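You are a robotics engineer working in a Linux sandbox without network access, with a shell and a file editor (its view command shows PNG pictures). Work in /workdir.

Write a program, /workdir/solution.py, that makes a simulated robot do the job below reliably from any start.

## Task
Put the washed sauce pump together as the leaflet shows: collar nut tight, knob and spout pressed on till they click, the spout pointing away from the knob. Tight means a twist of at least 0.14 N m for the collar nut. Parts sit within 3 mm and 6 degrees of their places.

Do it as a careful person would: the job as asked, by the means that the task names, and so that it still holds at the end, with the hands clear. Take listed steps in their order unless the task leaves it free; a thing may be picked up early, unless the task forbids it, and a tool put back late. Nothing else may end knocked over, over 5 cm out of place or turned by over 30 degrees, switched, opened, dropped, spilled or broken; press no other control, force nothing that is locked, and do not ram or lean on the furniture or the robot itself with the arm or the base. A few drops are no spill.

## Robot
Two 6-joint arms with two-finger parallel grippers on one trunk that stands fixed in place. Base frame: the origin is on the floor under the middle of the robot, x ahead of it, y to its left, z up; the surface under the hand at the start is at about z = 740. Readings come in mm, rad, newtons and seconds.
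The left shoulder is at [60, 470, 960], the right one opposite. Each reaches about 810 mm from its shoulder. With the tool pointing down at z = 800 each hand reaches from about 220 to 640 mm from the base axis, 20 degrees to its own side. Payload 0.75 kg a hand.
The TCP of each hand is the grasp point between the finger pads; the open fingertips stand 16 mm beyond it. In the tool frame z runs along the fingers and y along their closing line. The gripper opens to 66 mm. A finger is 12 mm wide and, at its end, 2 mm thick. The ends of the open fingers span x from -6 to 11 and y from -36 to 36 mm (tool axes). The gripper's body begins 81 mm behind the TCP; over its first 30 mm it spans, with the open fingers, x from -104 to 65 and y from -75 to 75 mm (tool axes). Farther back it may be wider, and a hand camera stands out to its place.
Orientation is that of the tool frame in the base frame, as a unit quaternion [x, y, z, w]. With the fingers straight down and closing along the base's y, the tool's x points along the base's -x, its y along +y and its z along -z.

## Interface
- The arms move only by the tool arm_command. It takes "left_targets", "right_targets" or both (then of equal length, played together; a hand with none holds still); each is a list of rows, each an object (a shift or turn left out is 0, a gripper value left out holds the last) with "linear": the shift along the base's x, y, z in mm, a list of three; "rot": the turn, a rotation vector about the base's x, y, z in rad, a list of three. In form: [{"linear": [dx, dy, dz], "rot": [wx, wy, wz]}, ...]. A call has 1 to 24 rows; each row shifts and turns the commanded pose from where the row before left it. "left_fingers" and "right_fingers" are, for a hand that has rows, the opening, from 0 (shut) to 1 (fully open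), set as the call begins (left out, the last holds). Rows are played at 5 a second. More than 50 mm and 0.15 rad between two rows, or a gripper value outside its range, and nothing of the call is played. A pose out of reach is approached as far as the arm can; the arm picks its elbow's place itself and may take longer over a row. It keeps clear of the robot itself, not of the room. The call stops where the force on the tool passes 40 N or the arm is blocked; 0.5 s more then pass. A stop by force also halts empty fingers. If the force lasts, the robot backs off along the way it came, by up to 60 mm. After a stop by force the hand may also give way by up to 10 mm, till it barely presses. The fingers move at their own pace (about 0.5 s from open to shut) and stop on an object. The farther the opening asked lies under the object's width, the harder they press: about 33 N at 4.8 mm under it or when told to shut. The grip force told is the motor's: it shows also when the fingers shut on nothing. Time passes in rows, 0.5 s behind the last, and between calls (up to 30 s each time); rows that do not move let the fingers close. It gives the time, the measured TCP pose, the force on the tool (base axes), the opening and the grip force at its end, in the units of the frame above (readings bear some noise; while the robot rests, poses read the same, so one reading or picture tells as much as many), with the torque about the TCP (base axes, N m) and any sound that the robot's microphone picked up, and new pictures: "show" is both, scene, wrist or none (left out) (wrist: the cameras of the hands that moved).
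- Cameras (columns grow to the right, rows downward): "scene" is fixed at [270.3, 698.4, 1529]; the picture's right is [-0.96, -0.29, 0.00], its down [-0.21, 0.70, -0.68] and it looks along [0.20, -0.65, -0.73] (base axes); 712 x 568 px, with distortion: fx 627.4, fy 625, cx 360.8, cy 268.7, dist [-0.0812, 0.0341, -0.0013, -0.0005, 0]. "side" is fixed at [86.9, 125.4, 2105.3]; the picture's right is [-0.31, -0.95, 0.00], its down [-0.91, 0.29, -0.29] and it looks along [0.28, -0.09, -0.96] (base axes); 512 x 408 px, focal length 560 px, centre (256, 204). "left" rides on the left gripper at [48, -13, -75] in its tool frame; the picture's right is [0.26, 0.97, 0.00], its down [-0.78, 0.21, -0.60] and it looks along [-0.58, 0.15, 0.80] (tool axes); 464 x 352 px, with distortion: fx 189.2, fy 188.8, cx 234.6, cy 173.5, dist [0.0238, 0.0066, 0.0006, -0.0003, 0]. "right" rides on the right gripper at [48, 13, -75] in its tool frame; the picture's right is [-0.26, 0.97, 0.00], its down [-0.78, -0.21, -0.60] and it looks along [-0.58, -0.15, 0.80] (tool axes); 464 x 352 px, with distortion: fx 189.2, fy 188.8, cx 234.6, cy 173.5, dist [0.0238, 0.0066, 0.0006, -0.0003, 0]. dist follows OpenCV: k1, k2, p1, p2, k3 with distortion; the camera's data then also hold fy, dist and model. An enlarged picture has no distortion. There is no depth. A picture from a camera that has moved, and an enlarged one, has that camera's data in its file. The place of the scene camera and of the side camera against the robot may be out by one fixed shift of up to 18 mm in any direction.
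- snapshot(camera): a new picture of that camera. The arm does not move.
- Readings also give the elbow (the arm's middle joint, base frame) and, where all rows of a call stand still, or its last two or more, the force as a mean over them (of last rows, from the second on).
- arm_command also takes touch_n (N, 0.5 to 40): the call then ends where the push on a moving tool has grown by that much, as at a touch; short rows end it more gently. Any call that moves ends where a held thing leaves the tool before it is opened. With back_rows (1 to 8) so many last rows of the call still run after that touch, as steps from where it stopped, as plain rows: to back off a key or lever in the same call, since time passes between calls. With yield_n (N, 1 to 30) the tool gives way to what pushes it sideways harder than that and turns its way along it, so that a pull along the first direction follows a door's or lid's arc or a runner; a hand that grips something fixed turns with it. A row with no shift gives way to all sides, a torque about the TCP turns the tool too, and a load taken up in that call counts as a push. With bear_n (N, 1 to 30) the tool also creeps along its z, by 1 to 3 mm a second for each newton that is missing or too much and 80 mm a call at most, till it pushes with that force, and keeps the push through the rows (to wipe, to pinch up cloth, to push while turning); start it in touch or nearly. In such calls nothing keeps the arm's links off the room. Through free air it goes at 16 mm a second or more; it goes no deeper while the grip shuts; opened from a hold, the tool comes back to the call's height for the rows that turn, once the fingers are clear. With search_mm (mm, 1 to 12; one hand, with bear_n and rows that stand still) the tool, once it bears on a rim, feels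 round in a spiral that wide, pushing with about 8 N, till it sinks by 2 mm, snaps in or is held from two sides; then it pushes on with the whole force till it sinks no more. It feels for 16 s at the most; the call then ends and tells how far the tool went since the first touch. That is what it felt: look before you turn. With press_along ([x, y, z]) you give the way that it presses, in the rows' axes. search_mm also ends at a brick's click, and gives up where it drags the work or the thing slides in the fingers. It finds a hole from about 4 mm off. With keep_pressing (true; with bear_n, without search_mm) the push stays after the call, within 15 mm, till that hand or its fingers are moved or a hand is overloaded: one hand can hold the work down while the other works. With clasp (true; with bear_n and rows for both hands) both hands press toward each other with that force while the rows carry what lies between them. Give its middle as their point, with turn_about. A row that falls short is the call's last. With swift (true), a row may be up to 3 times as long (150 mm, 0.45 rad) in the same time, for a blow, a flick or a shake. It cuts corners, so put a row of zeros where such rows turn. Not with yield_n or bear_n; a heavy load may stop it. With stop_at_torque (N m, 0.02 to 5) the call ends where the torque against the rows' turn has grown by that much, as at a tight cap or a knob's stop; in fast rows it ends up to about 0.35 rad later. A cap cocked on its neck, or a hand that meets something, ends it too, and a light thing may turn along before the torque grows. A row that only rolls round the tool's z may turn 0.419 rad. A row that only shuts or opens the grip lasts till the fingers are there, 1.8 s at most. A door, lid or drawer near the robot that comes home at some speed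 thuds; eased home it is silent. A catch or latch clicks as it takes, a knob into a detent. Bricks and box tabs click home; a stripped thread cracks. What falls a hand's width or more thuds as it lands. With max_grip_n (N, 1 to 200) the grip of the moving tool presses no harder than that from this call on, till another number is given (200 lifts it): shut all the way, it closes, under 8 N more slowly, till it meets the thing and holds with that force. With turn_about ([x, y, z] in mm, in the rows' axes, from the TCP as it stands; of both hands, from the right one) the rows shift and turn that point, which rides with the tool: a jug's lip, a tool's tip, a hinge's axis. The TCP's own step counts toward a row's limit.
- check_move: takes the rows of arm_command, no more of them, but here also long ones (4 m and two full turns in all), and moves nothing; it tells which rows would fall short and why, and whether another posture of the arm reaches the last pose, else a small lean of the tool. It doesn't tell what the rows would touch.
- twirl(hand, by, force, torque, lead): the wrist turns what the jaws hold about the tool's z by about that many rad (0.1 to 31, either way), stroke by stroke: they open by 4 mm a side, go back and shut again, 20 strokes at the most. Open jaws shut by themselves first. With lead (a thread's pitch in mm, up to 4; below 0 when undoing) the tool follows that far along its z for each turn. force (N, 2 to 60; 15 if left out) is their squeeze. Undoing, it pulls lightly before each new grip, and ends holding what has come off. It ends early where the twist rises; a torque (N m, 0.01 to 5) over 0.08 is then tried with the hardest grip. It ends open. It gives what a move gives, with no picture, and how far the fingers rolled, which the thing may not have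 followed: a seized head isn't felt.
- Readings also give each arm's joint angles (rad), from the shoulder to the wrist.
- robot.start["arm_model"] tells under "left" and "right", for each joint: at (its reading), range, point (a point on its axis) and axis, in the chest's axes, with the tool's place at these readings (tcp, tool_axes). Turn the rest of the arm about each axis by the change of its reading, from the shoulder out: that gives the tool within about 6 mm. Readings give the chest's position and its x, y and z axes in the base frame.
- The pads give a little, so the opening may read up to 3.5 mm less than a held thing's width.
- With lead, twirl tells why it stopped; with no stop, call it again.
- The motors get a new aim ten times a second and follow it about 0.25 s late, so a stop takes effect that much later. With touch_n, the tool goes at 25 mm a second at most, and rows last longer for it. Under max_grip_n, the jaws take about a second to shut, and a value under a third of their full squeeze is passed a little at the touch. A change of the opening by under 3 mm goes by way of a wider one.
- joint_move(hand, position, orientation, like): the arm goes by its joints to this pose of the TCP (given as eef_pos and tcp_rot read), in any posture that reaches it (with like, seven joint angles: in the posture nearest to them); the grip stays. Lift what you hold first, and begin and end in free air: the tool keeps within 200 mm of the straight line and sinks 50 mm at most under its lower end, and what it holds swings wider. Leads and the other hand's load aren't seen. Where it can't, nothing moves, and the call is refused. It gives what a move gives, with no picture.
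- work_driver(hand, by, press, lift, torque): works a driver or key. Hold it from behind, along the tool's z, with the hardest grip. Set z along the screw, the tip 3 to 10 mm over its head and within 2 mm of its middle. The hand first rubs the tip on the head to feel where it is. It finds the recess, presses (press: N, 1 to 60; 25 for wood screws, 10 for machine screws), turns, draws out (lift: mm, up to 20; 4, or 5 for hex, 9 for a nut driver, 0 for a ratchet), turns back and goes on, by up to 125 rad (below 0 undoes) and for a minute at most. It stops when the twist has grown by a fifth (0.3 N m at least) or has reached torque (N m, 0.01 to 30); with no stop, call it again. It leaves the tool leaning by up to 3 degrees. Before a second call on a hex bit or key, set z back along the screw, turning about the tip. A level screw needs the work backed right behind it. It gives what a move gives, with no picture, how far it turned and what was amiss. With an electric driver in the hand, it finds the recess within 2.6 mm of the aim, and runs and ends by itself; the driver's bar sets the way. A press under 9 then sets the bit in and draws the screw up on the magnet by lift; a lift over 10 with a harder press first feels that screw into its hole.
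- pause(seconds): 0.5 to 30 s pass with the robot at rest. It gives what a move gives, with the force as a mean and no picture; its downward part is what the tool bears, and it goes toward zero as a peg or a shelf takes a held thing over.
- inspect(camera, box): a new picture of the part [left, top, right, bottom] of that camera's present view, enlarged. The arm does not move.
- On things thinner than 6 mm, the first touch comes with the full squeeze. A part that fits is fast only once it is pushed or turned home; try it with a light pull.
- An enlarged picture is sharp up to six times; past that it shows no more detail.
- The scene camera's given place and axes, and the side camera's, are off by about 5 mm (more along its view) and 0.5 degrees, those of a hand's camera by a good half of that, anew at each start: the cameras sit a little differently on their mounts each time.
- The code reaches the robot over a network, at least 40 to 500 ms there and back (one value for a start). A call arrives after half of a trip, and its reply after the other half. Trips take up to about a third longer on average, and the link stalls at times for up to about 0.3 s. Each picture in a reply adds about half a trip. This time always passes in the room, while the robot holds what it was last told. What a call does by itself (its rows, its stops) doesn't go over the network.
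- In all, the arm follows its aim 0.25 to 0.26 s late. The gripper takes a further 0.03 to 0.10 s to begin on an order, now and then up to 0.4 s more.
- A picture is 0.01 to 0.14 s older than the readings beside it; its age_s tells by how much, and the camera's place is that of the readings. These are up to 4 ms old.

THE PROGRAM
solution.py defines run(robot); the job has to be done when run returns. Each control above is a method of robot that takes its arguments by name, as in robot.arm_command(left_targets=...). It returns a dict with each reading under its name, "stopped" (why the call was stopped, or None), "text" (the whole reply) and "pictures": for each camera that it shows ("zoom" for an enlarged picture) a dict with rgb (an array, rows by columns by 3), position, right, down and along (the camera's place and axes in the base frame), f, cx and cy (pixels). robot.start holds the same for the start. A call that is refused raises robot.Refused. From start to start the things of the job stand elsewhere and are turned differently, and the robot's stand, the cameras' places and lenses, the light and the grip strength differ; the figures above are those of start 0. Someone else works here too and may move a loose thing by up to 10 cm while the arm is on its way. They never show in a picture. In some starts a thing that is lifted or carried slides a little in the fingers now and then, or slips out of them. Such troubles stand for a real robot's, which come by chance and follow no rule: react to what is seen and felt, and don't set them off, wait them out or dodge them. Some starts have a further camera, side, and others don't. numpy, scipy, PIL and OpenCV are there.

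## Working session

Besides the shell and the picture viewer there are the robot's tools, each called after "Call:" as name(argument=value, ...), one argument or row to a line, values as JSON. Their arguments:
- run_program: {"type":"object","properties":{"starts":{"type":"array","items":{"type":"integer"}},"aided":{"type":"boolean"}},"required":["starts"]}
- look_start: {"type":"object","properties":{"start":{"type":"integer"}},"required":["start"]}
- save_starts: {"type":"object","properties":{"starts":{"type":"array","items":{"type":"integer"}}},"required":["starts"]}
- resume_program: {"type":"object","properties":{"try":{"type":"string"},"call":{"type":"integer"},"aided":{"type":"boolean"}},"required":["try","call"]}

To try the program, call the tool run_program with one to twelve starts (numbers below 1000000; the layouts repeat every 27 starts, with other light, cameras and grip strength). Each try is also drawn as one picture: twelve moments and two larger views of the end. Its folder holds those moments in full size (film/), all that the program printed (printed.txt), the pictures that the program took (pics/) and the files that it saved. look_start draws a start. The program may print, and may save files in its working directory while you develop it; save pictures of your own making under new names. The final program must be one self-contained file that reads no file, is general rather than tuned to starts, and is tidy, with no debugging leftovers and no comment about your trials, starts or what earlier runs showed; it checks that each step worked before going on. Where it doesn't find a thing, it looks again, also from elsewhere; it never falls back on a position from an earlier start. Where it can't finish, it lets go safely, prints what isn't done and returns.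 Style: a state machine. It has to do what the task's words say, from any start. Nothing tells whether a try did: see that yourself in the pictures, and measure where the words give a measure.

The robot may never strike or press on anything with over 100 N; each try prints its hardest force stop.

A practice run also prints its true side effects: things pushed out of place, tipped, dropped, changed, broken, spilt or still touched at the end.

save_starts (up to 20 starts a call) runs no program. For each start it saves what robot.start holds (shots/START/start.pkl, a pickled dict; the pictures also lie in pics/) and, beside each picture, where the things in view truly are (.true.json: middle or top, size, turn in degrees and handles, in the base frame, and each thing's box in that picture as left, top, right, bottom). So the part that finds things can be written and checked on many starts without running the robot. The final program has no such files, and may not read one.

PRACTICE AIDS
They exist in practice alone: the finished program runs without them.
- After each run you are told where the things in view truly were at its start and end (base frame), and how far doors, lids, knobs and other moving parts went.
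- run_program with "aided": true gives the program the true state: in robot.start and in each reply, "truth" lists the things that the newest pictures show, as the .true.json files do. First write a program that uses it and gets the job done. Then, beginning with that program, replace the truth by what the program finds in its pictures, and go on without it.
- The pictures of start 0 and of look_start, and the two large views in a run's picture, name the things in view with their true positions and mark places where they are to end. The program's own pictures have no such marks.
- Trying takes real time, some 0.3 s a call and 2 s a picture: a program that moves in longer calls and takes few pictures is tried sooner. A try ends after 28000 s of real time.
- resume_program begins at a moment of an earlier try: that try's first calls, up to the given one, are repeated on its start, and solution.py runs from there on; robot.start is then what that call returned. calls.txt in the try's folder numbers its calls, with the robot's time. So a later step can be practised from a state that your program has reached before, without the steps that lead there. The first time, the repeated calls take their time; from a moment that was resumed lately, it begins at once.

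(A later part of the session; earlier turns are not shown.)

View /workdir/v/a.png

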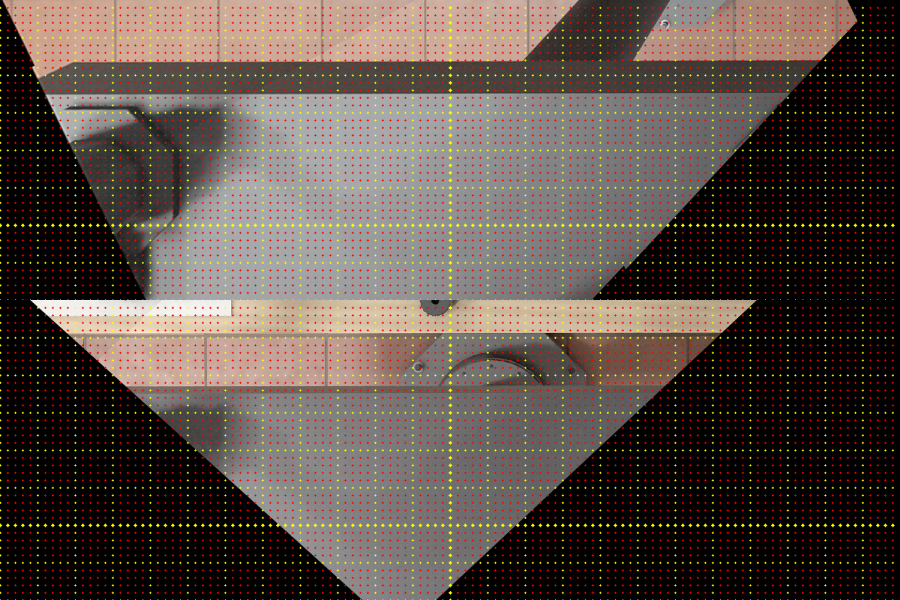

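```bash
cd /workdir && wc src/*.py && cat src/a_math.py src/b_solids.py
```

```text
  119   434  3027 src/a_math.py
  218  1527 12087 src/b_solids.py
   71   706  4713 src/c_shapes.py
  390  2528 20431 src/d_vision.py
  207  1344 10362 src/e_arm.py
   12    76   668 src/f_parts.py
  124  1030  7747 src/g_scene.py
 1141  7645 59035 total
import copy
import functools
import itertools

import cv2
import numpy as np
from scipy.spatial import ConvexHull
from scipy.spatial.transform import Rotation

# ---------------------------------------------------------------- poses (mm, rad)

DEG = np.pi / 180
X, Y, Z = np.eye(3)


def norm(v):
    return np.sqrt(dot(v, v))


def unit(v):
    v = np.asarray(v, float)
    return v / np.maximum(norm(v), 1e-12)[..., None]


def dot(a, b):
    return np.einsum("...i,...i", a, b)


def angle(a, b):
    return np.arccos(np.clip(dot(unit(a), unit(b)), -1, 1))


def ramp(value, zero, one):
    return np.clip((value - zero) / (one - zero), 0, 1)


def pose(R=None, p=(0, 0, 0)):
    T = np.eye(4)
    T[:3, 3] = p
    if R is not None:
        T[:3, :3] = R
    return T


def shift(p):
    return pose(None, p)


def turn(w, about=(0, 0, 0)):
    """The motion that turns by the rotation vector w round a point."""
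    R = cv2.Rodrigues(np.asarray(w, float))[0]
    return pose(R, about - R @ np.asarray(about, float))


def rotvec(T):
    return Rotation.from_matrix(T[..., :3, :3]).as_rotvec()


def inv(T):
    return np.linalg.inv(T)


def apply(T, points):
    return points @ T[..., :3, :3].swapaxes(-1, -2) + (T[:3, 3] if T.ndim == 2 else T[:, None, :3, 3])


def nudge(T, step):
    """T shifted by step[:3] and turned round its own origin by step[3:]."""
    return shift(step[:3]) @ turn(step[3:], T[:3, 3]) @ T


def step_to(T, goal):
    return np.r_[goal[:3, 3] - T[:3, 3], rotvec(goal[:3, :3] @ T[:3, :3].T)]


def swing(a, b):
    """The smallest rotation vector that takes the direction a to b."""
    axis = np.cross(a, b)
    if norm(axis) < 1e-9:
        axis = np.cross(a, X if abs(unit(a)[0]) < 0.9 else Y)
    return unit(axis) * angle(a, b)


def spread(mm, degrees):
    """The information matrix of a pose that is known to so many mm and degrees."""
    return np.diag(np.r_[np.ones(3) * mm, np.ones(3) * degrees * DEG] ** -2.0)


def spread_at(T, frame, mm, degrees):
    """The same, with the mm and degrees taken along and round the axes of another frame."""
    A = np.kron(np.eye(2), frame[:3, :3].T)
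    A[:3, 3:] = np.cross(frame[:3, 3] - T[:3, 3], frame[:3, :3].T)
    return A.T @ spread(mm, degrees) @ A


def about(axis, a):
    """Poses that turn by the angles a round the x, y or z axis (0, 1, 2)."""
    T = np.tile(np.eye(4), np.shape(a) + (1, 1))
    i, j = (axis + 1) % 3, (axis + 2) % 3
    T[..., i, i] = T[..., j, j] = np.cos(a)
    T[..., j, i], T[..., i, j] = np.sin(a), -np.sin(a)
    return T


def round_z(n, degrees=360):
    return about(2, np.arange(n) * degrees * DEG / n)


def heading(v):
    return np.arctan2(v[..., 1], v[..., 0])


def grid(*axes):
    return np.stack(np.meshgrid(*axes, indexing="ij"), -1).reshape(-1, len(axes)).astype(float)


def thinned(rows, most):
    """At most so many of the rows, picked evenly but not at a steady stride."""
    return rows if len(rows) <= most else rows[np.sort((np.arange(most) * 0.618034 % 1 * len(rows)).astype(int))]
# ---------------------------------------------------------------- solids


def subdivide(corners, pitch):
    """A closed polygon with points added till no side is longer than pitch."""
    sides = zip(corners, np.roll(corners, -1, 0))
    return np.vstack([np.linspace(a, b, int(norm(b - a) / pitch + 0.987) or 1, endpoint=False) for a, b in sides])


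def grid_features(V):
    """Edges (middle, direction, both normals) and skin (middle, normal, area) of a grid that closes both ways."""
    right, up = np.roll(V, -1, 0), np.roll(V, -1, 1)
    far = np.roll(right, -1, 1)
    area = np.cross(far - V, up - right) / 2
    N = unit(area)
    edges = np.vstack([np.dstack([(V + right) / 2, right - V, N, np.roll(N, 1, 1)]).reshape(-1, 12),
                       np.dstack([(V + up) / 2, up - V, N, np.roll(N, 1, 0)]).reshape(-1, 12)])
    skin = np.dstack([(V + right + up + far) / 4, N, norm(area)]).reshape(-1, 7)
    bulge = np.ravel([dot(N - np.roll(N, 1, k), np.roll(V, -1, k) - np.roll(V, 1, k)) for k in (1, 0)])
    edges = edges[(bulge > 1e-4) | (angle(edges[:, 6:9], edges[:, 9:]) > 40 * DEG)]
    return edges[norm(edges.reshape(-1, 4, 3)[:, 1:]).min(1) > 1e-6], skin[skin[:, 6] > 1e-6]


def arc(centre, radius, first, last, n):
    return [(centre[0] + radius * np.cos(a), centre[1] + radius * np.sin(a)) for a in np.linspace(first, last, n) * DEG]


def slab(radius, low, high, bevel):
    return [(0, low), (radius - bevel, low), (radius, low + bevel), (radius, high - bevel), (radius - bevel, high),
            (0, high)]


def tube(inner, outer, low, high, bevel=0.5, funnel=0.5):
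    return [(inner, low), (outer, low), (outer, high - bevel), (outer - bevel, high), (inner + funnel, high),
            (inner, high - funnel)]


def bent(corners, cuts):
    """A line with its corners rounded off, each from so far before it."""
    corners, t = np.array(corners, float), np.linspace(0, 1, 7)[:, None]
    bends = [b + cut * ((1 - t) ** 2 * unit(a - b) + t ** 2 * unit(c - b))
             for a, b, c, cut in zip(corners, corners[1:], corners[2:], cuts)]
    return np.vstack([corners[0], *bends, corners[-1]])


class Lathe:
    """A closed (radius, height) profile swept round a point, or round a rectangle of half sides core."""
    CELL, RIM = 0.25, 12

    def __init__(self, colour, profile, at=(0, 0, 0), core=(0, 0), pitch=3.0):
        self.colour, self.at, self.core, self.pitch = colour, np.array(at, float), np.array(core, float), pitch
        self.profile = P = np.array(profile, float)
        half = self.core + P[:, 0].max()
        self.low, self.high = self.at + np.r_[-half, P[:, 1].min()], self.at + np.r_[half, P[:, 1].max()]
        inner = self.core.min() + 4 * self.RIM
        self.origin = np.array([-inner, P[:, 1].min() - self.RIM])
        filled = np.where(P[:, :1] > 0, P, P * (0, 1) - (2 * inner, 0))
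        mask = np.zeros(((P.max(0) + self.RIM - self.origin) / self.CELL).astype(int)[::-1], np.uint8)
        cv2.fillPoly(mask, [np.rint((filled - self.origin) / self.CELL).astype(np.int32)], 1)
        self.table = self.CELL * (cv2.distanceTransform(1 - mask, cv2.DIST_L2, 5)
                                  - cv2.distanceTransform(mask, cv2.DIST_L2, 5) + mask)

    def distance(self, points):
        x, y = (abs(points[..., i] - self.at[i]) - self.core[i] for i in (0, 1))
        r = np.hypot(np.maximum(x, 0), np.maximum(y, 0)) + np.minimum(np.maximum(x, y), 0)
        col, row = (r - self.origin[0]) / self.CELL, (points[..., 2] - self.at[2] - self.origin[1]) / self.CELL
        c, w = np.clip(col, 0, self.table.shape[1] - 1), np.clip(row, 0, self.table.shape[0] - 1)
        return self.table[(w + 0.5).astype(int), (c + 0.5).astype(int)] + self.CELL * np.hypot(col - c, row - w)

    def features(self):
        path = []
        for k, corner in enumerate([(1, 1), (-1, 1), (-1, -1), (1, -1)]):
            for a in np.linspace(k, k + 1, 7 if self.core.any() else 12, endpoint=self.core.any()) * np.pi / 2:
                path.append(np.r_[self.core * corner, np.cos(a), np.sin(a)])
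        path, P = subdivide(np.array(path), self.pitch), subdivide(self.profile, self.pitch)
        xy = path[:, None, :2] + path[:, None, 2:] * P[None, :, :1]
        edges, skin = grid_features(np.dstack([xy, np.broadcast_to(P[:, 1], xy.shape[:2])]) + self.at)
        edges = edges[(abs(edges[:, :2] - self.at[:2]) > self.core + 1e-6).any(1)]
        skin = skin[(abs(skin[:, :2] - self.at[:2]) > self.core + 1e-6).any(1)]
        if self.core.all():
            cells = [(np.arange(n) + 0.5) / n * 2 - 1 for n in np.ceil(2 * self.core / self.pitch)]
            flat = np.array(list(itertools.product(*cells))) * self.core + self.at[:2]
            for (_, z), way in zip(self.profile[self.profile[:, 0] == 0], (-1, 1)):
                rest = z + self.at[2], 0, 0, way, 4 * self.core.prod() / len(flat)
                skin = np.vstack([skin, np.c_[flat, np.tile(rest, (len(flat), 1))]])
        return edges, skin


class Pipe:
    """A round bar with flat ends along a line of points in the xz plane."""

    def __init__(self, colour, line, radius):
        self.colour, self.line, self.radius = colour, np.array(line, float), radius
        self.low, self.high = self.line.min(0) - radius, self.line.max(0) + radius

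    def distance(self, points):
        best = np.full(points.shape[:-1], np.inf)
        for i, (a, b) in enumerate(zip(self.line, self.line[1:])):
            along = (points - a) @ unit(b - a)
            d = norm(points - a - np.clip(along, 0, norm(b - a))[..., None] * unit(b - a)) - self.radius
            best = np.minimum(best, np.maximum(d, along - norm(b - a)) if i == len(self.line) - 2 else d)
        return best

    def features(self):
        line = subdivide(self.line, 3.0)
        line = line[:np.argmin(norm(line - self.line[-1])) + 1]
        way = unit(np.gradient(line, axis=0))
        u = unit(np.cross(way, Y))
        a = np.linspace(0, 2 * np.pi, 24, endpoint=False)[:, None, None]
        wall = line + self.radius * (np.cos(a) * u + np.sin(a) * np.cross(way, u))
        return grid_features(np.concatenate([line[0] + 0 * a, wall, line[-1] + 0 * a], 1))


class Hull:
    """The convex solid round some corners."""

    def __init__(self, colour, corners, pitch=3.0):
        self.colour, self.hull, self.pitch = colour, ConvexHull(np.array(corners, float)), pitch
        self.planes = np.unique(self.hull.equations.round(5), axis=0)
        self.low, self.high = self.hull.min_bound, self.hull.max_bound

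    def distance(self, points):
        outside = norm(np.maximum(0, np.maximum(self.low - points, points - self.high)))
        depth = (points @ self.planes[:, :3].T + self.planes[:, 3]).max(-1)
        return np.where(depth > 0, np.maximum(depth, outside), depth)

    def features(self):
        hull, edges, skin = self.hull, [], []
        for face, corners in enumerate(hull.points[hull.simplices]):
            normal = hull.equations[face, :3]
            for k, other in enumerate(hull.neighbors[face]):
                a, b = corners[k - 2], corners[k - 1]
                n = int(norm(b - a) / self.pitch) + 1
                if other > face and normal @ hull.equations[other, :3] < 0.9999:
                    edges += [np.r_[a + (b - a) * (i + 0.5) / n, (b - a) / n, normal, hull.equations[other, :3]]
                              for i in range(n)]
            area = norm(np.cross(*(corners[1:] - corners[0]))) / 2
            n = int(area / self.pitch ** 2) + 1
            uv = np.outer(np.arange(1, n + 1), (0.7549, 0.5698)) % 1
            uv = np.where(uv.sum(1, keepdims=True) > 1, 1 - uv, uv)
            skin += [np.r_[p, normal, area / n] for p in corners[0] + uv @ (corners[1:] - corners[0])]
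        return np.array(edges), np.array(skin)


def box(colour, low, high, pitch=3.0):
    return Hull(colour, list(itertools.product(*zip(low, high))), pitch)


class Shape:
    """Solids joined, less some holes. Open work has gaps of some width that the eye must fill."""

    def __init__(self, *solids, holes=(), gaps=0):
        self.solids, self.holes, self.gaps = solids, holes, gaps
        edges, skin, colours = [], [], []
        for solid in solids + holes:
            e, s = solid.features()
            if solid in holes:
                s = s[abs(s[:, 5]) < 0.5]
                e[:, [6, 7, 9, 10]] *= -1
                s[:, 3:5] *= -1
            else:
                e, s = e[abs(self.distance(e[:, :3])) < 0.45], s[self.distance(s[:, :3] + s[:, 3:6]) > 0.3]
                s = s[self.distance(s[:, :3]) < 0.5]
            edges.append(e)
            skin.append(s)
            colours += [solid.colour] * len(s)
        self.edge, self.way, self.left, self.right = np.hsplit(np.vstack(edges), 4)
        self.crease = dot(self.left, self.right) < np.cos(40 * DEG)
        self.skin, self.normal, area = np.hsplit(np.vstack(skin), [3, 6])
        self.area, self.colour = area[:, 0], np.array(colours)
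        self.skin_level, self.levels = dot(self.normal, self.skin), (dot(self.left, self.edge), dot(self.right, self.edge))
        self.touch = np.vstack([thinned(self.edge[ConvexHull(self.edge).vertices], 250), thinned(self.edge, 250)])
        self.low, self.high = np.min([s.low for s in solids], 0), np.max([s.high for s in solids], 0)
        self.middle, self.radius = (self.low + self.high) / 2, norm(self.edge - (self.low + self.high) / 2).max()

    def distance(self, points):
        d = np.min([solid.distance(points) for solid in self.solids], 0)
        for hole in self.holes:
            d = np.maximum(d, hole.high[0] - hole.at[0] - norm(points[..., :2] - hole.at[:2]))
        return d

    def hides(self, points, eye, margin):
        """Which points lie behind the shape, grown by the margin, as seen from the eye."""
        hidden = np.zeros(len(points), bool)
        length, way = norm(eye - points), unit(eye - points) + 1e-9
        for solid in self.solids:
            a, b = (solid.low - margin - points) / way, (solid.high + margin - points) / way
            enter, leave = np.maximum(np.minimum(a, b).max(1), 0), np.minimum(np.maximum(a, b).min(1), length)
            hit = np.flatnonzero((leave > enter) & ~hidden)
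            if len(hit):
                n = int(np.clip((leave - enter)[hit].max() / 1.2, 3, 60))
                t = enter[hit, None] + (leave - enter)[hit, None] * (np.arange(n) + 0.5) / n
                ray = points[hit, None] + t[..., None] * way[hit, None]
                hidden[hit] = ((self if self.holes else solid).distance(ray) < margin).any(1)
        return hidden

    def outline(self, eye, most):
        """Indices of the edges that show from the eye, and which of them border on what lies behind."""
        a, b = self.left @ eye > self.levels[0], self.right @ eye > self.levels[1]
        found = np.flatnonzero((a != b) | (a & self.crease))
        sight, way = eye - self.edge[found], self.way[found]
        reach = np.cumsum(np.sqrt(abs(dot(way, way) - dot(way, unit(sight)) ** 2)) / norm(sight))
        found = found[np.unique(np.searchsorted(reach, np.linspace(0, reach[-1], most, endpoint=False)))]
        return found, (a != b)[found]

    def front(self, eye, most):
        """Indices of skin points that face the eye, spread evenly over what it sees."""
        shown = np.cumsum(self.area * np.maximum(self.normal @ eye - self.skin_level, 0))
        return np.searchsorted(shown, np.sort(np.arange(1, most + 1) * 0.618034 % 1) * shown[-1])

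    @functools.cache
    def aspect(self, way):
        """From far off in a direction: points on, along, just outside and inside the outline, with the colours."""
        eye = 900 * unit(np.add(way, (0.11, 0.13, 0.17)))
        (edge, border), skin = self.outline(eye, 120), self.front(eye, 24)
        edge = np.resize(thinned(edge[border & ~self.hides(self.edge[edge], eye, -0.4)], 40), 40)
        rim, out = self.edge[edge], unit(self.left[edge] + self.right[edge])
        return np.vstack([rim, rim + 0.1 * self.way[edge], rim[::2] + 5 * out[::2], self.skin[skin]]), self.colour[skin]
```

```bash
cd /workdir && cat src/c_shapes.py src/d_vision.py
```

```text
# ---------------------------------------------------------------- what the pump, its board and the hands look like

TABLE, BOARD_TOP = 740.0, 752.0
BARREL_X, OUTLET_X, MOUTH = -25.0, 30.0, 112.0
JAR_FLOOR, JAR_RIM, LID_SKIRT = 8.0, 95.0, 9.0


def jar_guide(side, across, width, length):
    section = (0, JAR_FLOOR), (0, 12), (3.8, 21.7), (7.5, 19.5), (7.4, JAR_FLOOR)
    return Hull("cream", [((side * (width + u), v)[::-1 if across else 1]) + (z,)
                          for v in (-length, length) for u, z in section])


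def finger_sides(z):
    """The inner and the outer face of a finger, from the side of the opening."""
    return 0.1 + 0.1 * (16 - z), min(2.4 + 0.47 * (16 - z), 25)


def finger_shape(side):
    plates = ([(8, 16), (-1.5, 16), (20.5, -40), (9.5, -40)],
              [(5, 15), (-1.5, 16), (-21, -38), (-26, -52), (-17.5, -56), (-11, -38)],
              [(19.5, -40), (9.5, -40)] + arc((19.7, -51.5), 8.3, 50, -70, 5),
              [(-27, -54), (-20, -62), (-19, -78), (18, -78), (18, -58)])
    return Shape(*[Hull("black", [(x, side * y, z) for x, z in plate for y in finger_sides(z)], 2) for plate in plates])


def finger_balls():
    """Balls (x, y, z, radius) that fill one finger."""
    balls = []
    for z in 15, 12, 8, 3, -3, -10, -18, -28, -40, -52, -66:
        inner, outer = finger_sides(z)
        r, back, front = (outer - inner) / 2, max(-1.5 - 0.361 * (16 - z), -27), 8 + 0.26 * (16 - z)
        balls += [(x, inner + r, z, r) for x in np.linspace(back + r, front - r, 3)]
    return np.array(balls)


BOARD = Shape(Lathe("green", slab(2.5, -12, 0, 1.2), core=(137.2, 307), pitch=6),
              Lathe("green", tube(8.5, 14, 0, 22), (-85, -200, 0)), Lathe("green", tube(13.4, 17, 0, 7), (-85, 160, 0)),
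              Lathe("green", slab(7.3, -1, 11.7, 1), (-85, 218, 0)),
              *[Lathe("green", tube(4, 6.3, 0, 9), (-85, y, 0)) for y in (-92, -145)])
LEAFLET = Shape(Hull("white", [(x + t, y, z) for x, z in ((0, 0), (134, 265)) for t in (0, 1.5) for y in (-210, 210)], 12))
JAR = Shape(Lathe("cream", [(0, 0), (9.1, 0), (14, 4.9), (14, 93.5), (12.7, JAR_RIM), (9.8, JAR_RIM), (8.5, 93.5),
                            (8.5, JAR_FLOOR), (0, JAR_FLOOR)], core=(61, 36)),
            *[jar_guide(side, *size) for side in (-1, 1) for size in ((True, 19, 44), (False, 44, 19))])
BODY = Shape(Lathe("steel", slab(2, 0, 15, 1), core=(40.7, 16)),
             Lathe("steel", [(13.9, 15), (16, 15), (16, 84), (19.5, 84), (19.5, 87), (16, 87), (16, 110.5),
                             (14.5, MOUTH), (13.9, MOUTH)], (BARREL_X, 0, 0)),
             Lathe("steel", [(9.4, 15), (11.5, 15), (11.5, 110.5), (10, MOUTH), (9.4, MOUTH)], (OUTLET_X, 0, 0)))
LID = Shape(Lathe("steel", [(0, LID_SKIRT), (14.4, LID_SKIRT), (14.4, 11), (0, 11)], core=(61.6, 36.6)),
            *[box("steel", (x - 1, -17.6, 11), (x + 1, 17.6, 31)) for x in (-74.2, 74.2)],
            holes=tuple(Lathe("steel", [(0, LID_SKIRT), (r, LID_SKIRT), (r, 11), (0, 11)], (x, 0, 0))
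                        for x, r in ((BARREL_X, 17), (OUTLET_X, 12.5))))
BALL = Shape(Lathe("red", [(0, -7)] + arc((0, 0), 7, -80, 80, 17) + [(0, 7)]))
SPRING = Shape(Lathe("steel", slab(11.8, 0, 44.5, 0.8)), gaps=5)
PLUNGER = Shape(Lathe("white", slab(12.4, 0, 13.8, 1.3)),
                Lathe("steel", [(0, 13.8), (5, 13.8), (5, 81), (3.7, 82), (3.7, 92.7), (2.4, 94), (0, 94)]))
NUT = Shape(Lathe("black", [(17, 0), (22.2, 0), (22.2, 26), (20.7, 27.5), (5.8, 27.5), (5.8, 24), (17, 24)]))
RING = Shape(Lathe("yellow", [(5.5, 1), (6.5, 0), (10.5, 0), (10.9, 0.4)] + tube(5.5, 10.9, 0, 12, 0.4, 1)[2:], pitch=2))
KNOB = Shape(Lathe("black", [(0, 12), (4.2, 12), (4.2, 0), (14.8, 0), (17.7, 5.5), (18, 11), (17.7, 16.5), (15, 22),
                             (0, 22)]))
SPOUT = Shape(Lathe("white", [(0, 0), (6.7, 0), (8.2, 1.5), (8.2, 18), (12, 18), (12, 32), (9, 34), (0, 34)]),
              Pipe("white", bent([(0, 0, 30), (0, 0, 60), (62, 0, 60), (70, 0, 40)], (13.8, 8.8)), 6))
FINGERS = finger_shape(1), finger_shape(-1)
PALM = Shape(box("black", (-39, -76, -103), (26, 76, -78), 30), box("black", (-45, -32, -215), (32, 32, -103), 30),
             box("black", (-114, -26, -132), (-43, 26, -88), 30), box("black", (26, -28, -100), (65, 28, -68), 30))
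FINGER_BALLS = finger_balls()
PALM_BALLS = np.array([(x, y, -91, 14) for x in (-8, 5) for y in np.linspace(-64, 64, 7)]
                      + [(x, y, -91, 14) for x in (-26, 14) for y in (-20, 20)]
                      + [(x, y, z, 17) for x, z in ((-98, -104), (-76, -115)) for y in (-11, 11)]
                      + [(-52, 0, -118, 14), (-26, 0, -115, 20), (34, 0, -92, 13)]
                      + [(0, 0, z, 33) for z in (-135, -165, -200)])
# ---------------------------------------------------------------- fitting shapes to pictures


class Thing:
    """Something with a pose, which may ride on a parent: a part, a fixture, a piece of the robot or a camera."""

    def __init__(self, shape=None, local=None, parent=None, margin=0.5):
        self.shape, self.local, self.parent, self.margin = shape, local, parent, margin

    @property
    def T(self):
        return self.parent.T @ self.local if self.parent else self.local

    @T.setter
    def T(self, T):
        self.local = inv(self.parent.T) @ T if self.parent else T

    @property
    def middle(self):
        return apply(self.T, self.shape.middle)

    def attach(self, parent):
        self.parent, self.T = parent, self.T

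    def rides(self, other):
        return self is other or (self.parent is not None and self.parent.rides(other))

    def distance(self, points):
        return self.shape.distance(apply(inv(self.T), points))


def disc(size):
    return cv2.getStructuringElement(cv2.MORPH_ELLIPSE, (size, size))


def told_pose(picture):
    R = np.c_[picture["right"], picture["down"], picture["along"]]
    return pose(Rotation.from_matrix(R).as_matrix(), picture["position"])


class View:
    """One picture, the eye that took it and the things that may stand in its way."""

    def __init__(self, picture, eye, screens=()):
        self.rgb, self.eye, self.screens = np.asarray(picture["rgb"]), eye, list(screens)
        self.f = np.array([picture["f"], picture.get("fy", picture["f"])])
        self.centre = np.array([picture["cx"], picture["cy"]]) - 0.5
        self.lens = picture.get("dist", np.zeros(5))
        self.size = np.array(self.rgb.shape[1::-1])
        self.cache = {}

    def project(self, points):
        """Pixels and depths of points."""
        c = (points - self.eye.T[:3, 3]) @ self.eye.T[:3, :3]
        xy = np.clip(c[..., :2] / np.maximum(c[..., 2:], 1), -3, 3)
        if np.any(self.lens):
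            k1, k2, p1, p2, _ = self.lens
            r2 = dot(xy, xy)[..., None]
            xy = xy * (1 + k1 * r2 + k2 * r2 * r2 + 2 * (xy @ (p2, p1))[..., None]) + r2 * (p2, p1)
        return xy * self.f + self.centre, c[..., 2]

    def frames(self, points, border=3):
        uv, depth = self.project(points)
        return (depth > 15) & (uv > border).all(-1) & (uv < self.size - 1 - border).all(-1)

    def sees(self, points, owner=None, screens=None):
        """Which points are in the picture and not hidden."""
        seen, eye = self.frames(points), self.eye.T[:3, 3]
        others = [s for s in (self.screens if screens is None else screens) if s is not owner]
        for thing in ([owner] if owner else []) + others:
            way, off = unit(points - eye), thing.middle - eye
            near = seen & (norm(np.cross(way, off)) < thing.shape.radius + thing.margin)
            if near.any():
                back = inv(thing.T)
                margin = -0.4 if thing is owner else thing.margin
                seen[near] = ~thing.shape.hides(apply(back, points[near]), apply(back, eye), margin)
        return seen

    def slopes(self, blur):
        """Colour gradients along columns and rows, in units of the picture's grain."""
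        if blur not in self.cache:
            tone = cv2.GaussianBlur(np.log(self.rgb.astype(np.float32) + 25), (0, 0), blur)
            tone = tone @ np.float32([[1, 2, 1], [1, -2, 1], [1, 0, -2]])
            gx, gy = cv2.Scharr(tone, -1, 1, 0) / 32, cv2.Scharr(tone, -1, 0, 1) / 32
            grain = max(np.median(norm(gx[::4, ::4])), 0.008 / blur)
            self.cache[blur] = gx / np.float32(grain), gy / np.float32(grain)
        return self.cache[blur]

    def looks(self, colour):
        """How much (0 to 1) each pixel has a colour. The green board gives the measure of light and cast."""
        if "tones" not in self.cache:
            tones = np.log(cv2.blur(self.rgb, (3, 3)) + np.float32(6))
            tones = tones @ np.float32([[1 / 3, 1, 0], [1 / 3, -1, -1], [1 / 3, 0, 1]])
            some = tones[::5, ::5].reshape(-1, 3)
            green = some[(some[:, 1] < -0.2) & (some[:, 1] > -0.6) & (some[:, 2] < -0.14)]
            measure = np.median(green, 0) + (0, 0.34, 0.26) if len(green) > len(some) / 30 else (4.4, 0, 0)
            self.cache["tones"] = (tones - np.float32(measure)).transpose(2, 0, 1)
        if colour not in self.cache:
            light, red, blue = self.cache["tones"]
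            if colour == "yellow":
                much = ramp(blue, -0.45, -0.7) * ramp(red, -0.15, 0)
            elif colour == "red":
                much = ramp(red, 0.35, 0.55) * ramp(blue, -0.6, -0.4)
            elif colour == "cream":
                much = ramp(np.hypot(red - 0.04, blue + 0.11), 0.17, 0.08)
            else:
                bare = np.minimum(np.hypot(red + 0.34, blue + 0.26), np.hypot(red - 0.15, blue + 0.24))
                tint = np.hypot(red + 0.02, blue + 0.01)
                grey = ramp(bare - tint / 2, -0.07, 0.06) * ramp(tint, 0.4, 0.3)
                much = {"bare": ramp(bare, 0.16, 0.09), "steel": grey, "black": grey * ramp(light, 1.0, -0.45),
                        "white": grey * ramp(light, -0.4, 0.2)}[colour]
            self.cache[colour] = much
        return self.cache[colour]

    def colour_at(self, colour, points):
        column, row = np.clip(np.rint(self.project(points)[0]), 0, self.size - 1).astype(int).T
        return self.looks(colour)[row, column]

    def filled(self, thing):
        """This view with its grain of edges run together, so that open work shows as one body."""
        gap = int(np.clip(thing.shape.gaps * self.f[0] / max(self.project(thing.middle)[1], 15), 3, 61)) | 1
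        if ("filled", gap) not in self.cache:
            gx, gy = self.slopes(1.0)
            busy = np.clip(12 * np.hypot(norm(gx), norm(gy)), 30, 255).astype(np.uint8)
            busy = cv2.dilate(cv2.erode(cv2.erode(cv2.dilate(busy, disc(gap)), disc(gap + 2)), disc(gap)), disc(gap))
            wire = cv2.dilate(np.uint8(255 * self.looks("steel")), disc(gap)) * np.float32(ramp(busy, 60, 150) / 255)
            view = self.cache["filled", gap] = copy.copy(self)
            view.rgb, view.cache = np.dstack([busy] * 3), {"steel": wire}
        return self.cache["filled", gap]

    def edges_near(self, uv, normal, reach):
        """Offsets and strengths (0 to 1) of the best few edges along each normal."""
        steps = np.arange(-reach - 1, reach + 2)
        at = (uv[:, None] + steps[None, :, None] * normal[:, None]).astype(np.float32)
        gx, gy = (cv2.remap(g, at, None, cv2.INTER_CUBIC) for g in self.slopes(1.6 if reach > 9 else 1.0))
        nx, ny = normal[:, 0, None, None], normal[:, 1, None, None]
        across, along = norm(gx * nx + gy * ny), norm(gy * nx - gx * ny)
        before, here, after = across[:, :-2], across[:, 1:-1], across[:, 2:]
        clear = np.maximum(here - 1.5 * along[:, 1:-1] - 1.5, 0) * ((here > before) & (here >= after))
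        offset = steps[1:-1] + np.clip(0.5 * (after - before) / np.maximum(2 * here - before - after, 1e-6), -1, 1)
        strength = clear / (clear + 6)
        best = np.argsort(-strength * (1 - 0.5 * abs(offset) / reach), 1)[:, :5]
        return np.take_along_axis(offset, best, 1), np.take_along_axis(strength, best, 1)


class Outline:
    """The edges of one thing that one view should show."""

    def __init__(self, view, thing, most=500):
        shape = thing.shape
        self.view, self.thing = view.filled(thing) if shape.gaps else view, thing
        index, border = shape.outline(apply(inv(thing.T), view.eye.T[:3, 3]), most)
        seen = view.sees(apply(thing.T, shape.edge[index]), thing)
        self.points, self.way, self.border = shape.edge[index[seen]], unit(shape.way[index[seen]]), border[seen]
        self.share = seen.mean()

    def pixels(self):
        """Where the edges fall, and their normals there."""
        uv = self.view.project(apply(self.thing.T, self.points))[0]
        way = unit(self.view.project(apply(self.thing.T, self.points + 0.1 * self.way))[0] - uv)
        return uv, way[:, ::-1] * (1, -1)

    def measure(self, reach):
        """Looks for the edges within so many pixels of where they should be."""
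        view, points = self.view, apply(self.thing.T, self.points)
        self.uv, self.normal = self.pixels()
        self.offset, self.strength = view.edges_near(self.uv, self.normal, reach)
        self.pull = np.stack([dot(view.project(points + 0.05 * e)[0] - self.uv, self.normal) / 0.05
                              for e in (X, Y, Z)], 1)
        _, cell, crowd = np.unique((self.uv // 12) @ (1, 4096), return_inverse=True, return_counts=True)
        self.trust = np.where(self.border, 1.0, 0.3) / crowd[cell]

    def lever(self, mover):
        """How far each edge moves in the picture for each of the six ways that the mover can step."""
        sign = self.thing.rides(mover) - self.view.eye.rides(mover)
        return sign * np.c_[self.pull, np.cross(apply(self.thing.T, self.points) - mover.T[:3, 3], self.pull)]

    def match(self, moved, width):
        """The offset that each edge asks for, and its weight, once the edges have moved by so much."""
        vote = self.strength * np.exp(-0.5 * ((self.offset - moved[:, None]) / width) ** 2)
        total = vote.sum(1)
        sharp = vote ** 2
        return (sharp * self.offset).sum(1) / (sharp.sum(1) + 1e-30), self.trust * total / (total + 0.15)

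    def support(self, within=1.5):
        """For each edge, how plainly (0 to 1) the picture shows it where it should be."""
        offset, strength = self.view.edges_near(*self.pixels(), int(2 * within) + 1)
        return np.minimum(1, 2.5 * (strength * np.exp(-0.5 * (offset / within) ** 2)).max(1))


def outlines(views, things, most=500):
    found = [Outline(view, thing, most) for view in views for thing in things
             if view.frames(apply(thing.T, thing.shape.edge[::23])).any()]
    return [o for o in found if len(o.points) >= 6]


def fit(views, things, free, reaches=(12, 7, 4, 3), most=500):
    """Moves things and eyes till the outlines lie on the pictures' edges.

    free maps each thing or eye that may move, parents first, to the information matrix of its present pose.
    Gives the covariance of the steps of them all, in that order.
    """
    slot = {mover: slice(6 * i, 6 * i + 6) for i, mover in enumerate(free)}
    home = {mover: Thing(None, mover.local, mover.parent) for mover in free}
    prior = np.zeros((6 * len(free),) * 2)
    for mover, s in slot.items():
        prior[s, s] = free[mover]
    for round_, reach in enumerate(reaches):
        if round_ % 2 == 0:
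            lines = outlines(views, things, most)
        for line in lines:
            line.measure(reach)
            line.J = np.hstack([line.lever(mover) for mover in free])
        back = np.concatenate([step_to(mover.T, home[mover].T) for mover in free])
        step = np.zeros(len(prior))
        for width in np.geomspace(0.6 * reach, max(0.2 * reach, 0.8), 6):
            H, g = prior.copy(), prior @ back
            for line in lines:
                target, weight = line.match(line.J @ step, width)
                weighted = line.J.T * (weight / max(0.6, width / 2) ** 2)
                H += weighted @ line.J
                g += weighted @ target
            step = np.linalg.solve(H, g)
        for mover, s in reversed(slot.items()):
            mover.T = nudge(mover.T, step[s])
    return inv(H)


def support(views, things, within=1.5):
    """The share of the things' outlines that the views bear out."""
    lines = outlines(views, things, 250)
    shown = [line.support(within)[line.border] for line in lines]
    return np.concatenate(shown + [np.zeros(3)]).mean()


def evidence(views, thing):
    """How well (0 to 1) outline and colours bear out that the thing is there, and how much of it should show."""
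    total = shown = 0
    for view in views:
        index = thing.shape.front(apply(inv(thing.T), view.eye.T[:3, 3]), 80)
        points = apply(thing.T, thing.shape.skin[index])
        seen, colours = view.sees(points, thing), thing.shape.colour[index]
        if seen.sum() > 4:
            tinted = view.filled(thing) if thing.shape.gaps else view
            coloured = sum(tinted.colour_at(c, points[seen & (colours == c)]).sum() for c in set(colours)) / seen.sum()
            within = max(1.3, 0.4 * view.f[0] / view.project(thing.middle)[1])
            total += seen.mean() * support([view], [thing], min(within, 4)) * ramp(coloured, 0.1, 0.7)
            shown += seen.mean()
    return total / (shown + 0.1), shown


def edge_maps(view, cell):
    """For eight directions of the normal, how plainly an edge runs through each cell of the picture."""
    if ("maps", cell) not in view.cache:
        gx, gy = view.slopes(1.0 if cell < 4 else 1.6)
        xx, xy, yy = dot(gx, gx), dot(gx, gy), dot(gy, gy)
        size = np.sqrt(np.hypot(xx - yy, 2 * xy))
        size = np.maximum(size - 0.7 * cv2.blur(size, (7, 7)) - 1, 0)
        size, way = size / (size + 2), np.arctan2(2 * xy, xx - yy)
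        maps = []
        for k in range(8):
            m = size * np.clip(3 * np.cos(way - np.float32(k * np.pi / 4)) - 1.7, 0, 1)
            m = cv2.GaussianBlur(cv2.dilate(m, np.ones((cell + 1, cell + 1))), (0, 0), 0.4 * cell)[::cell, ::cell]
            maps.append(m - 0.7 * cv2.blur(m, (9, 9)))
        view.cache["maps", cell] = np.pad(np.array(maps), ((0, 0), (1, 1), (1, 1)))
    return view.cache["maps", cell]


def edge_score(view, uv, normal, cell):
    maps = edge_maps(view, cell)
    k = np.rint(np.arctan2(normal[..., 1], normal[..., 0]) * 8 / np.pi).astype(int) % 8
    at = np.clip(uv / cell + 1.5, 0, np.array(maps.shape[:0:-1]) - 1).astype(int)
    return maps[k, at[..., 1], at[..., 0]]


def hunt(views, things, mover, steps, cell, keep=4):
    """The few poses, out of the mover's pose nudged by each step, that put most outline on edges."""
    score = np.zeros(len(steps))
    turns, origin = Rotation.from_rotvec(steps[:, 3:]).as_matrix(), mover.T[:3, 3]
    for line in outlines(views, things, 100):
        points = apply(line.thing.T, np.vstack([line.points, line.points + 0.1 * line.way])) - origin
        for part in np.array_split(np.arange(len(steps)), len(steps) // 500 + 1):
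            if mover is line.view.eye:
                moved = (points - steps[part, None, :3]) @ turns[part]
            else:
                moved = points @ turns[part].transpose(0, 2, 1) + steps[part, None, :3]
            uv, ahead = np.split(line.view.project(moved + origin)[0], 2, 1)
            found = edge_score(line.view, uv, (ahead - uv)[..., ::-1] * (1, -1), cell)
            score[part] += found @ np.where(line.border, 1, 0.3) * min(1, np.ptp(uv[0], axis=0).max() / cell / 12)
    best, size = [], steps.std(0) + 1e-9
    for i in np.argsort(-score)[:60]:
        if len(best) < keep and all(norm((steps[i] - steps[j]) / size) > 0.7 for j in best):
            best.append(i)
    return [nudge(mover.T, steps[i]) for i in best]


def likely_poses(view, shape, rests, spots):
    """Ways for a shape to rest on the spots, each with how well it suits the view's edges and colours."""
    eye, colours = view.eye.T[:3, 3], sorted(set(shape.colour))
    scale = view.f[0] / np.median(view.project(spots)[1])
    cell = max(3, round(2.2 * scale))
    view = view.filled(Thing(shape, shift(spots.mean(0)))) if shape.gaps else view
    tinted = [np.pad(cv2.blur(view.looks(c), (cell, cell))[::cell, ::cell], 1) for c in colours]
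    maps = np.vstack([edge_maps(view, cell), tinted])
    strides = np.array([1, maps.shape[2]])
    index = (view.project(spots)[0] / cell + 1.5).astype(int) @ strides
    near = cv2.dilate(cv2.blur(np.max(tinted, 0), (3, 3)), disc(int(shape.radius * scale / cell) + 5 | 1))
    spots, index = (a[near.take(index, mode="clip") > 0.5] for a in (spots, index))
    blocks, found = (spots[:, :2] // (0.12 * view.f[0] / scale)) @ (1, 100), []
    for block in np.unique(blocks):
        here = np.flatnonzero(blocks == block)
        middle = spots[here].mean(0)
        ways = np.rint(5 * unit((eye - middle) @ rests[:, :3, :3])).tolist()
        points, tints = (np.array(a) for a in zip(*[shape.aspect(tuple(way)) for way in ways]))
        uv = (view.project(apply(rests, points) + middle)[0] - view.project(middle)[0]) / cell
        rim, _, outside, inside = np.split(np.rint(uv).astype(int) @ strides, [40, 80, 100], 1)
        rim += np.rint(heading(uv[:, 40:80] - uv[:, :40]) * 8 / np.pi + 4).astype(int) % 8 * maps[0].size
        inside += (8 + np.searchsorted(colours, tints)) * maps[0].size
        spot, rest = np.nonzero(maps.take(index[here, None, None] + inside[:, ::4], mode="clip").mean(-1) > 0.45)
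        score = sum(weight * maps.take(index[here[spot], None] + offsets[rest], mode="clip").mean(-1)
                    for weight, offsets in ((3, rim), (1, inside), (-0.6, outside + 8 * maps[0].size)))
        found += [(score[i], shift(spots[here[spot[i]]]) @ rests[rest[i]]) for i in np.argsort(-score)[:25]]
    return found


def distinct(found, keep):
    """The best few scored poses that differ from each other."""
    best = []
    for _, T in sorted(found, key=lambda f: -f[0])[:300]:
        if len(best) < keep and all(norm(step_to(T, other) / np.repeat((15, 0.7), 3)) > 1 for other in best):
            best.append(T)
    return best


def scatter(n, mm, degrees):
    """Steps strewn evenly up to these limits; the first is no step."""
    even = (np.outer(np.arange(n), np.sqrt([7, 11, 13, 2, 3, 5])) + 0.5) % 1 * 2 - 1
    return even * np.r_[np.ones(3) * mm, np.ones(3) * degrees * DEG]


def best_fit(views, things, mover, poses, known, reaches=(12, 7, 4, 3)):
    """Fits the mover from each of these poses and keeps the one that the pictures bear out best."""
    results = []
    for mover.T in poses:
        fit(views, things, {mover: known}, reaches, 250)
        results.append((support(views, things), mover.T))
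    share, mover.T = max(results, key=lambda r: r[0])
    return share


class Camera:
    """One of the robot's cameras, which can be asked for pictures."""

    def __init__(self, robot, name, eye):
        self.robot, self.name, self.eye = robot, name, eye
        self.first = View(robot.start["pictures"][name], eye)

    def whole(self, screens):
        return View(self.robot.snapshot(camera=self.name)["pictures"][self.name], self.eye, screens)

    def window(self, points):
        uv = np.clip(self.first.project(points)[0], 0, self.first.size)
        return uv.min(0), uv.max(0)

    def enlarge(self, middle, share):
        size = np.ceil(self.first.size * np.clip(share, 1 / 6, 1))
        corner = np.clip(np.rint(middle - size / 2), 0, self.first.size - size)
        window = np.r_[corner, corner + size].astype(int).tolist()
        return self.robot.inspect(camera=self.name, box=window)["pictures"]["zoom"]

    def close_up(self, points, screens):
        low, high = self.window(points)
        return View(self.enlarge((low + high) / 2, max((high - low) / self.first.size)), self.eye, screens)

    def mosaic(self, points, mm_a_pixel, screens):
        """One sharp view of all these points, put together from enlarged pictures."""
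        (low, high), size = self.window(points), self.first.size
        share = np.clip(mm_a_pixel * self.first.f[0] / self.first.project(points.mean(0))[1], 1 / 6, 1)
        counts = np.ceil((high - low + 1) / (0.93 * share * size)).astype(int)
        tiles = [self.enlarge(low + (high - low) * (np.array(cell) + 0.5) / counts, share) for cell in np.ndindex(*counts)]
        f = tiles[0]["f"]
        centres = [np.array([tile["cx"], tile["cy"]]) * f / tile["f"] for tile in tiles]
        centre = np.max(centres, 0)
        total = np.zeros((*(centre - np.min(centres, 0) + size).astype(int)[::-1], 4), np.float32)
        fade = np.float32(np.outer(np.hanning(size[1]), np.hanning(size[0])) + 1e-4)[..., None]
        for tile, own in zip(tiles, centres):
            total += cv2.warpAffine(np.dstack([tile["rgb"] * fade, fade]), np.c_[np.eye(2) * f / tile["f"], centre - own],
                                    total.shape[1::-1], borderMode=cv2.BORDER_REPLICATE)
        rgb = (total[..., :3] / total[..., 3:]).astype(np.uint8)
        return View({"rgb": rgb, "f": f, "cx": centre[0], "cy": centre[1]}, self.eye, screens)
```

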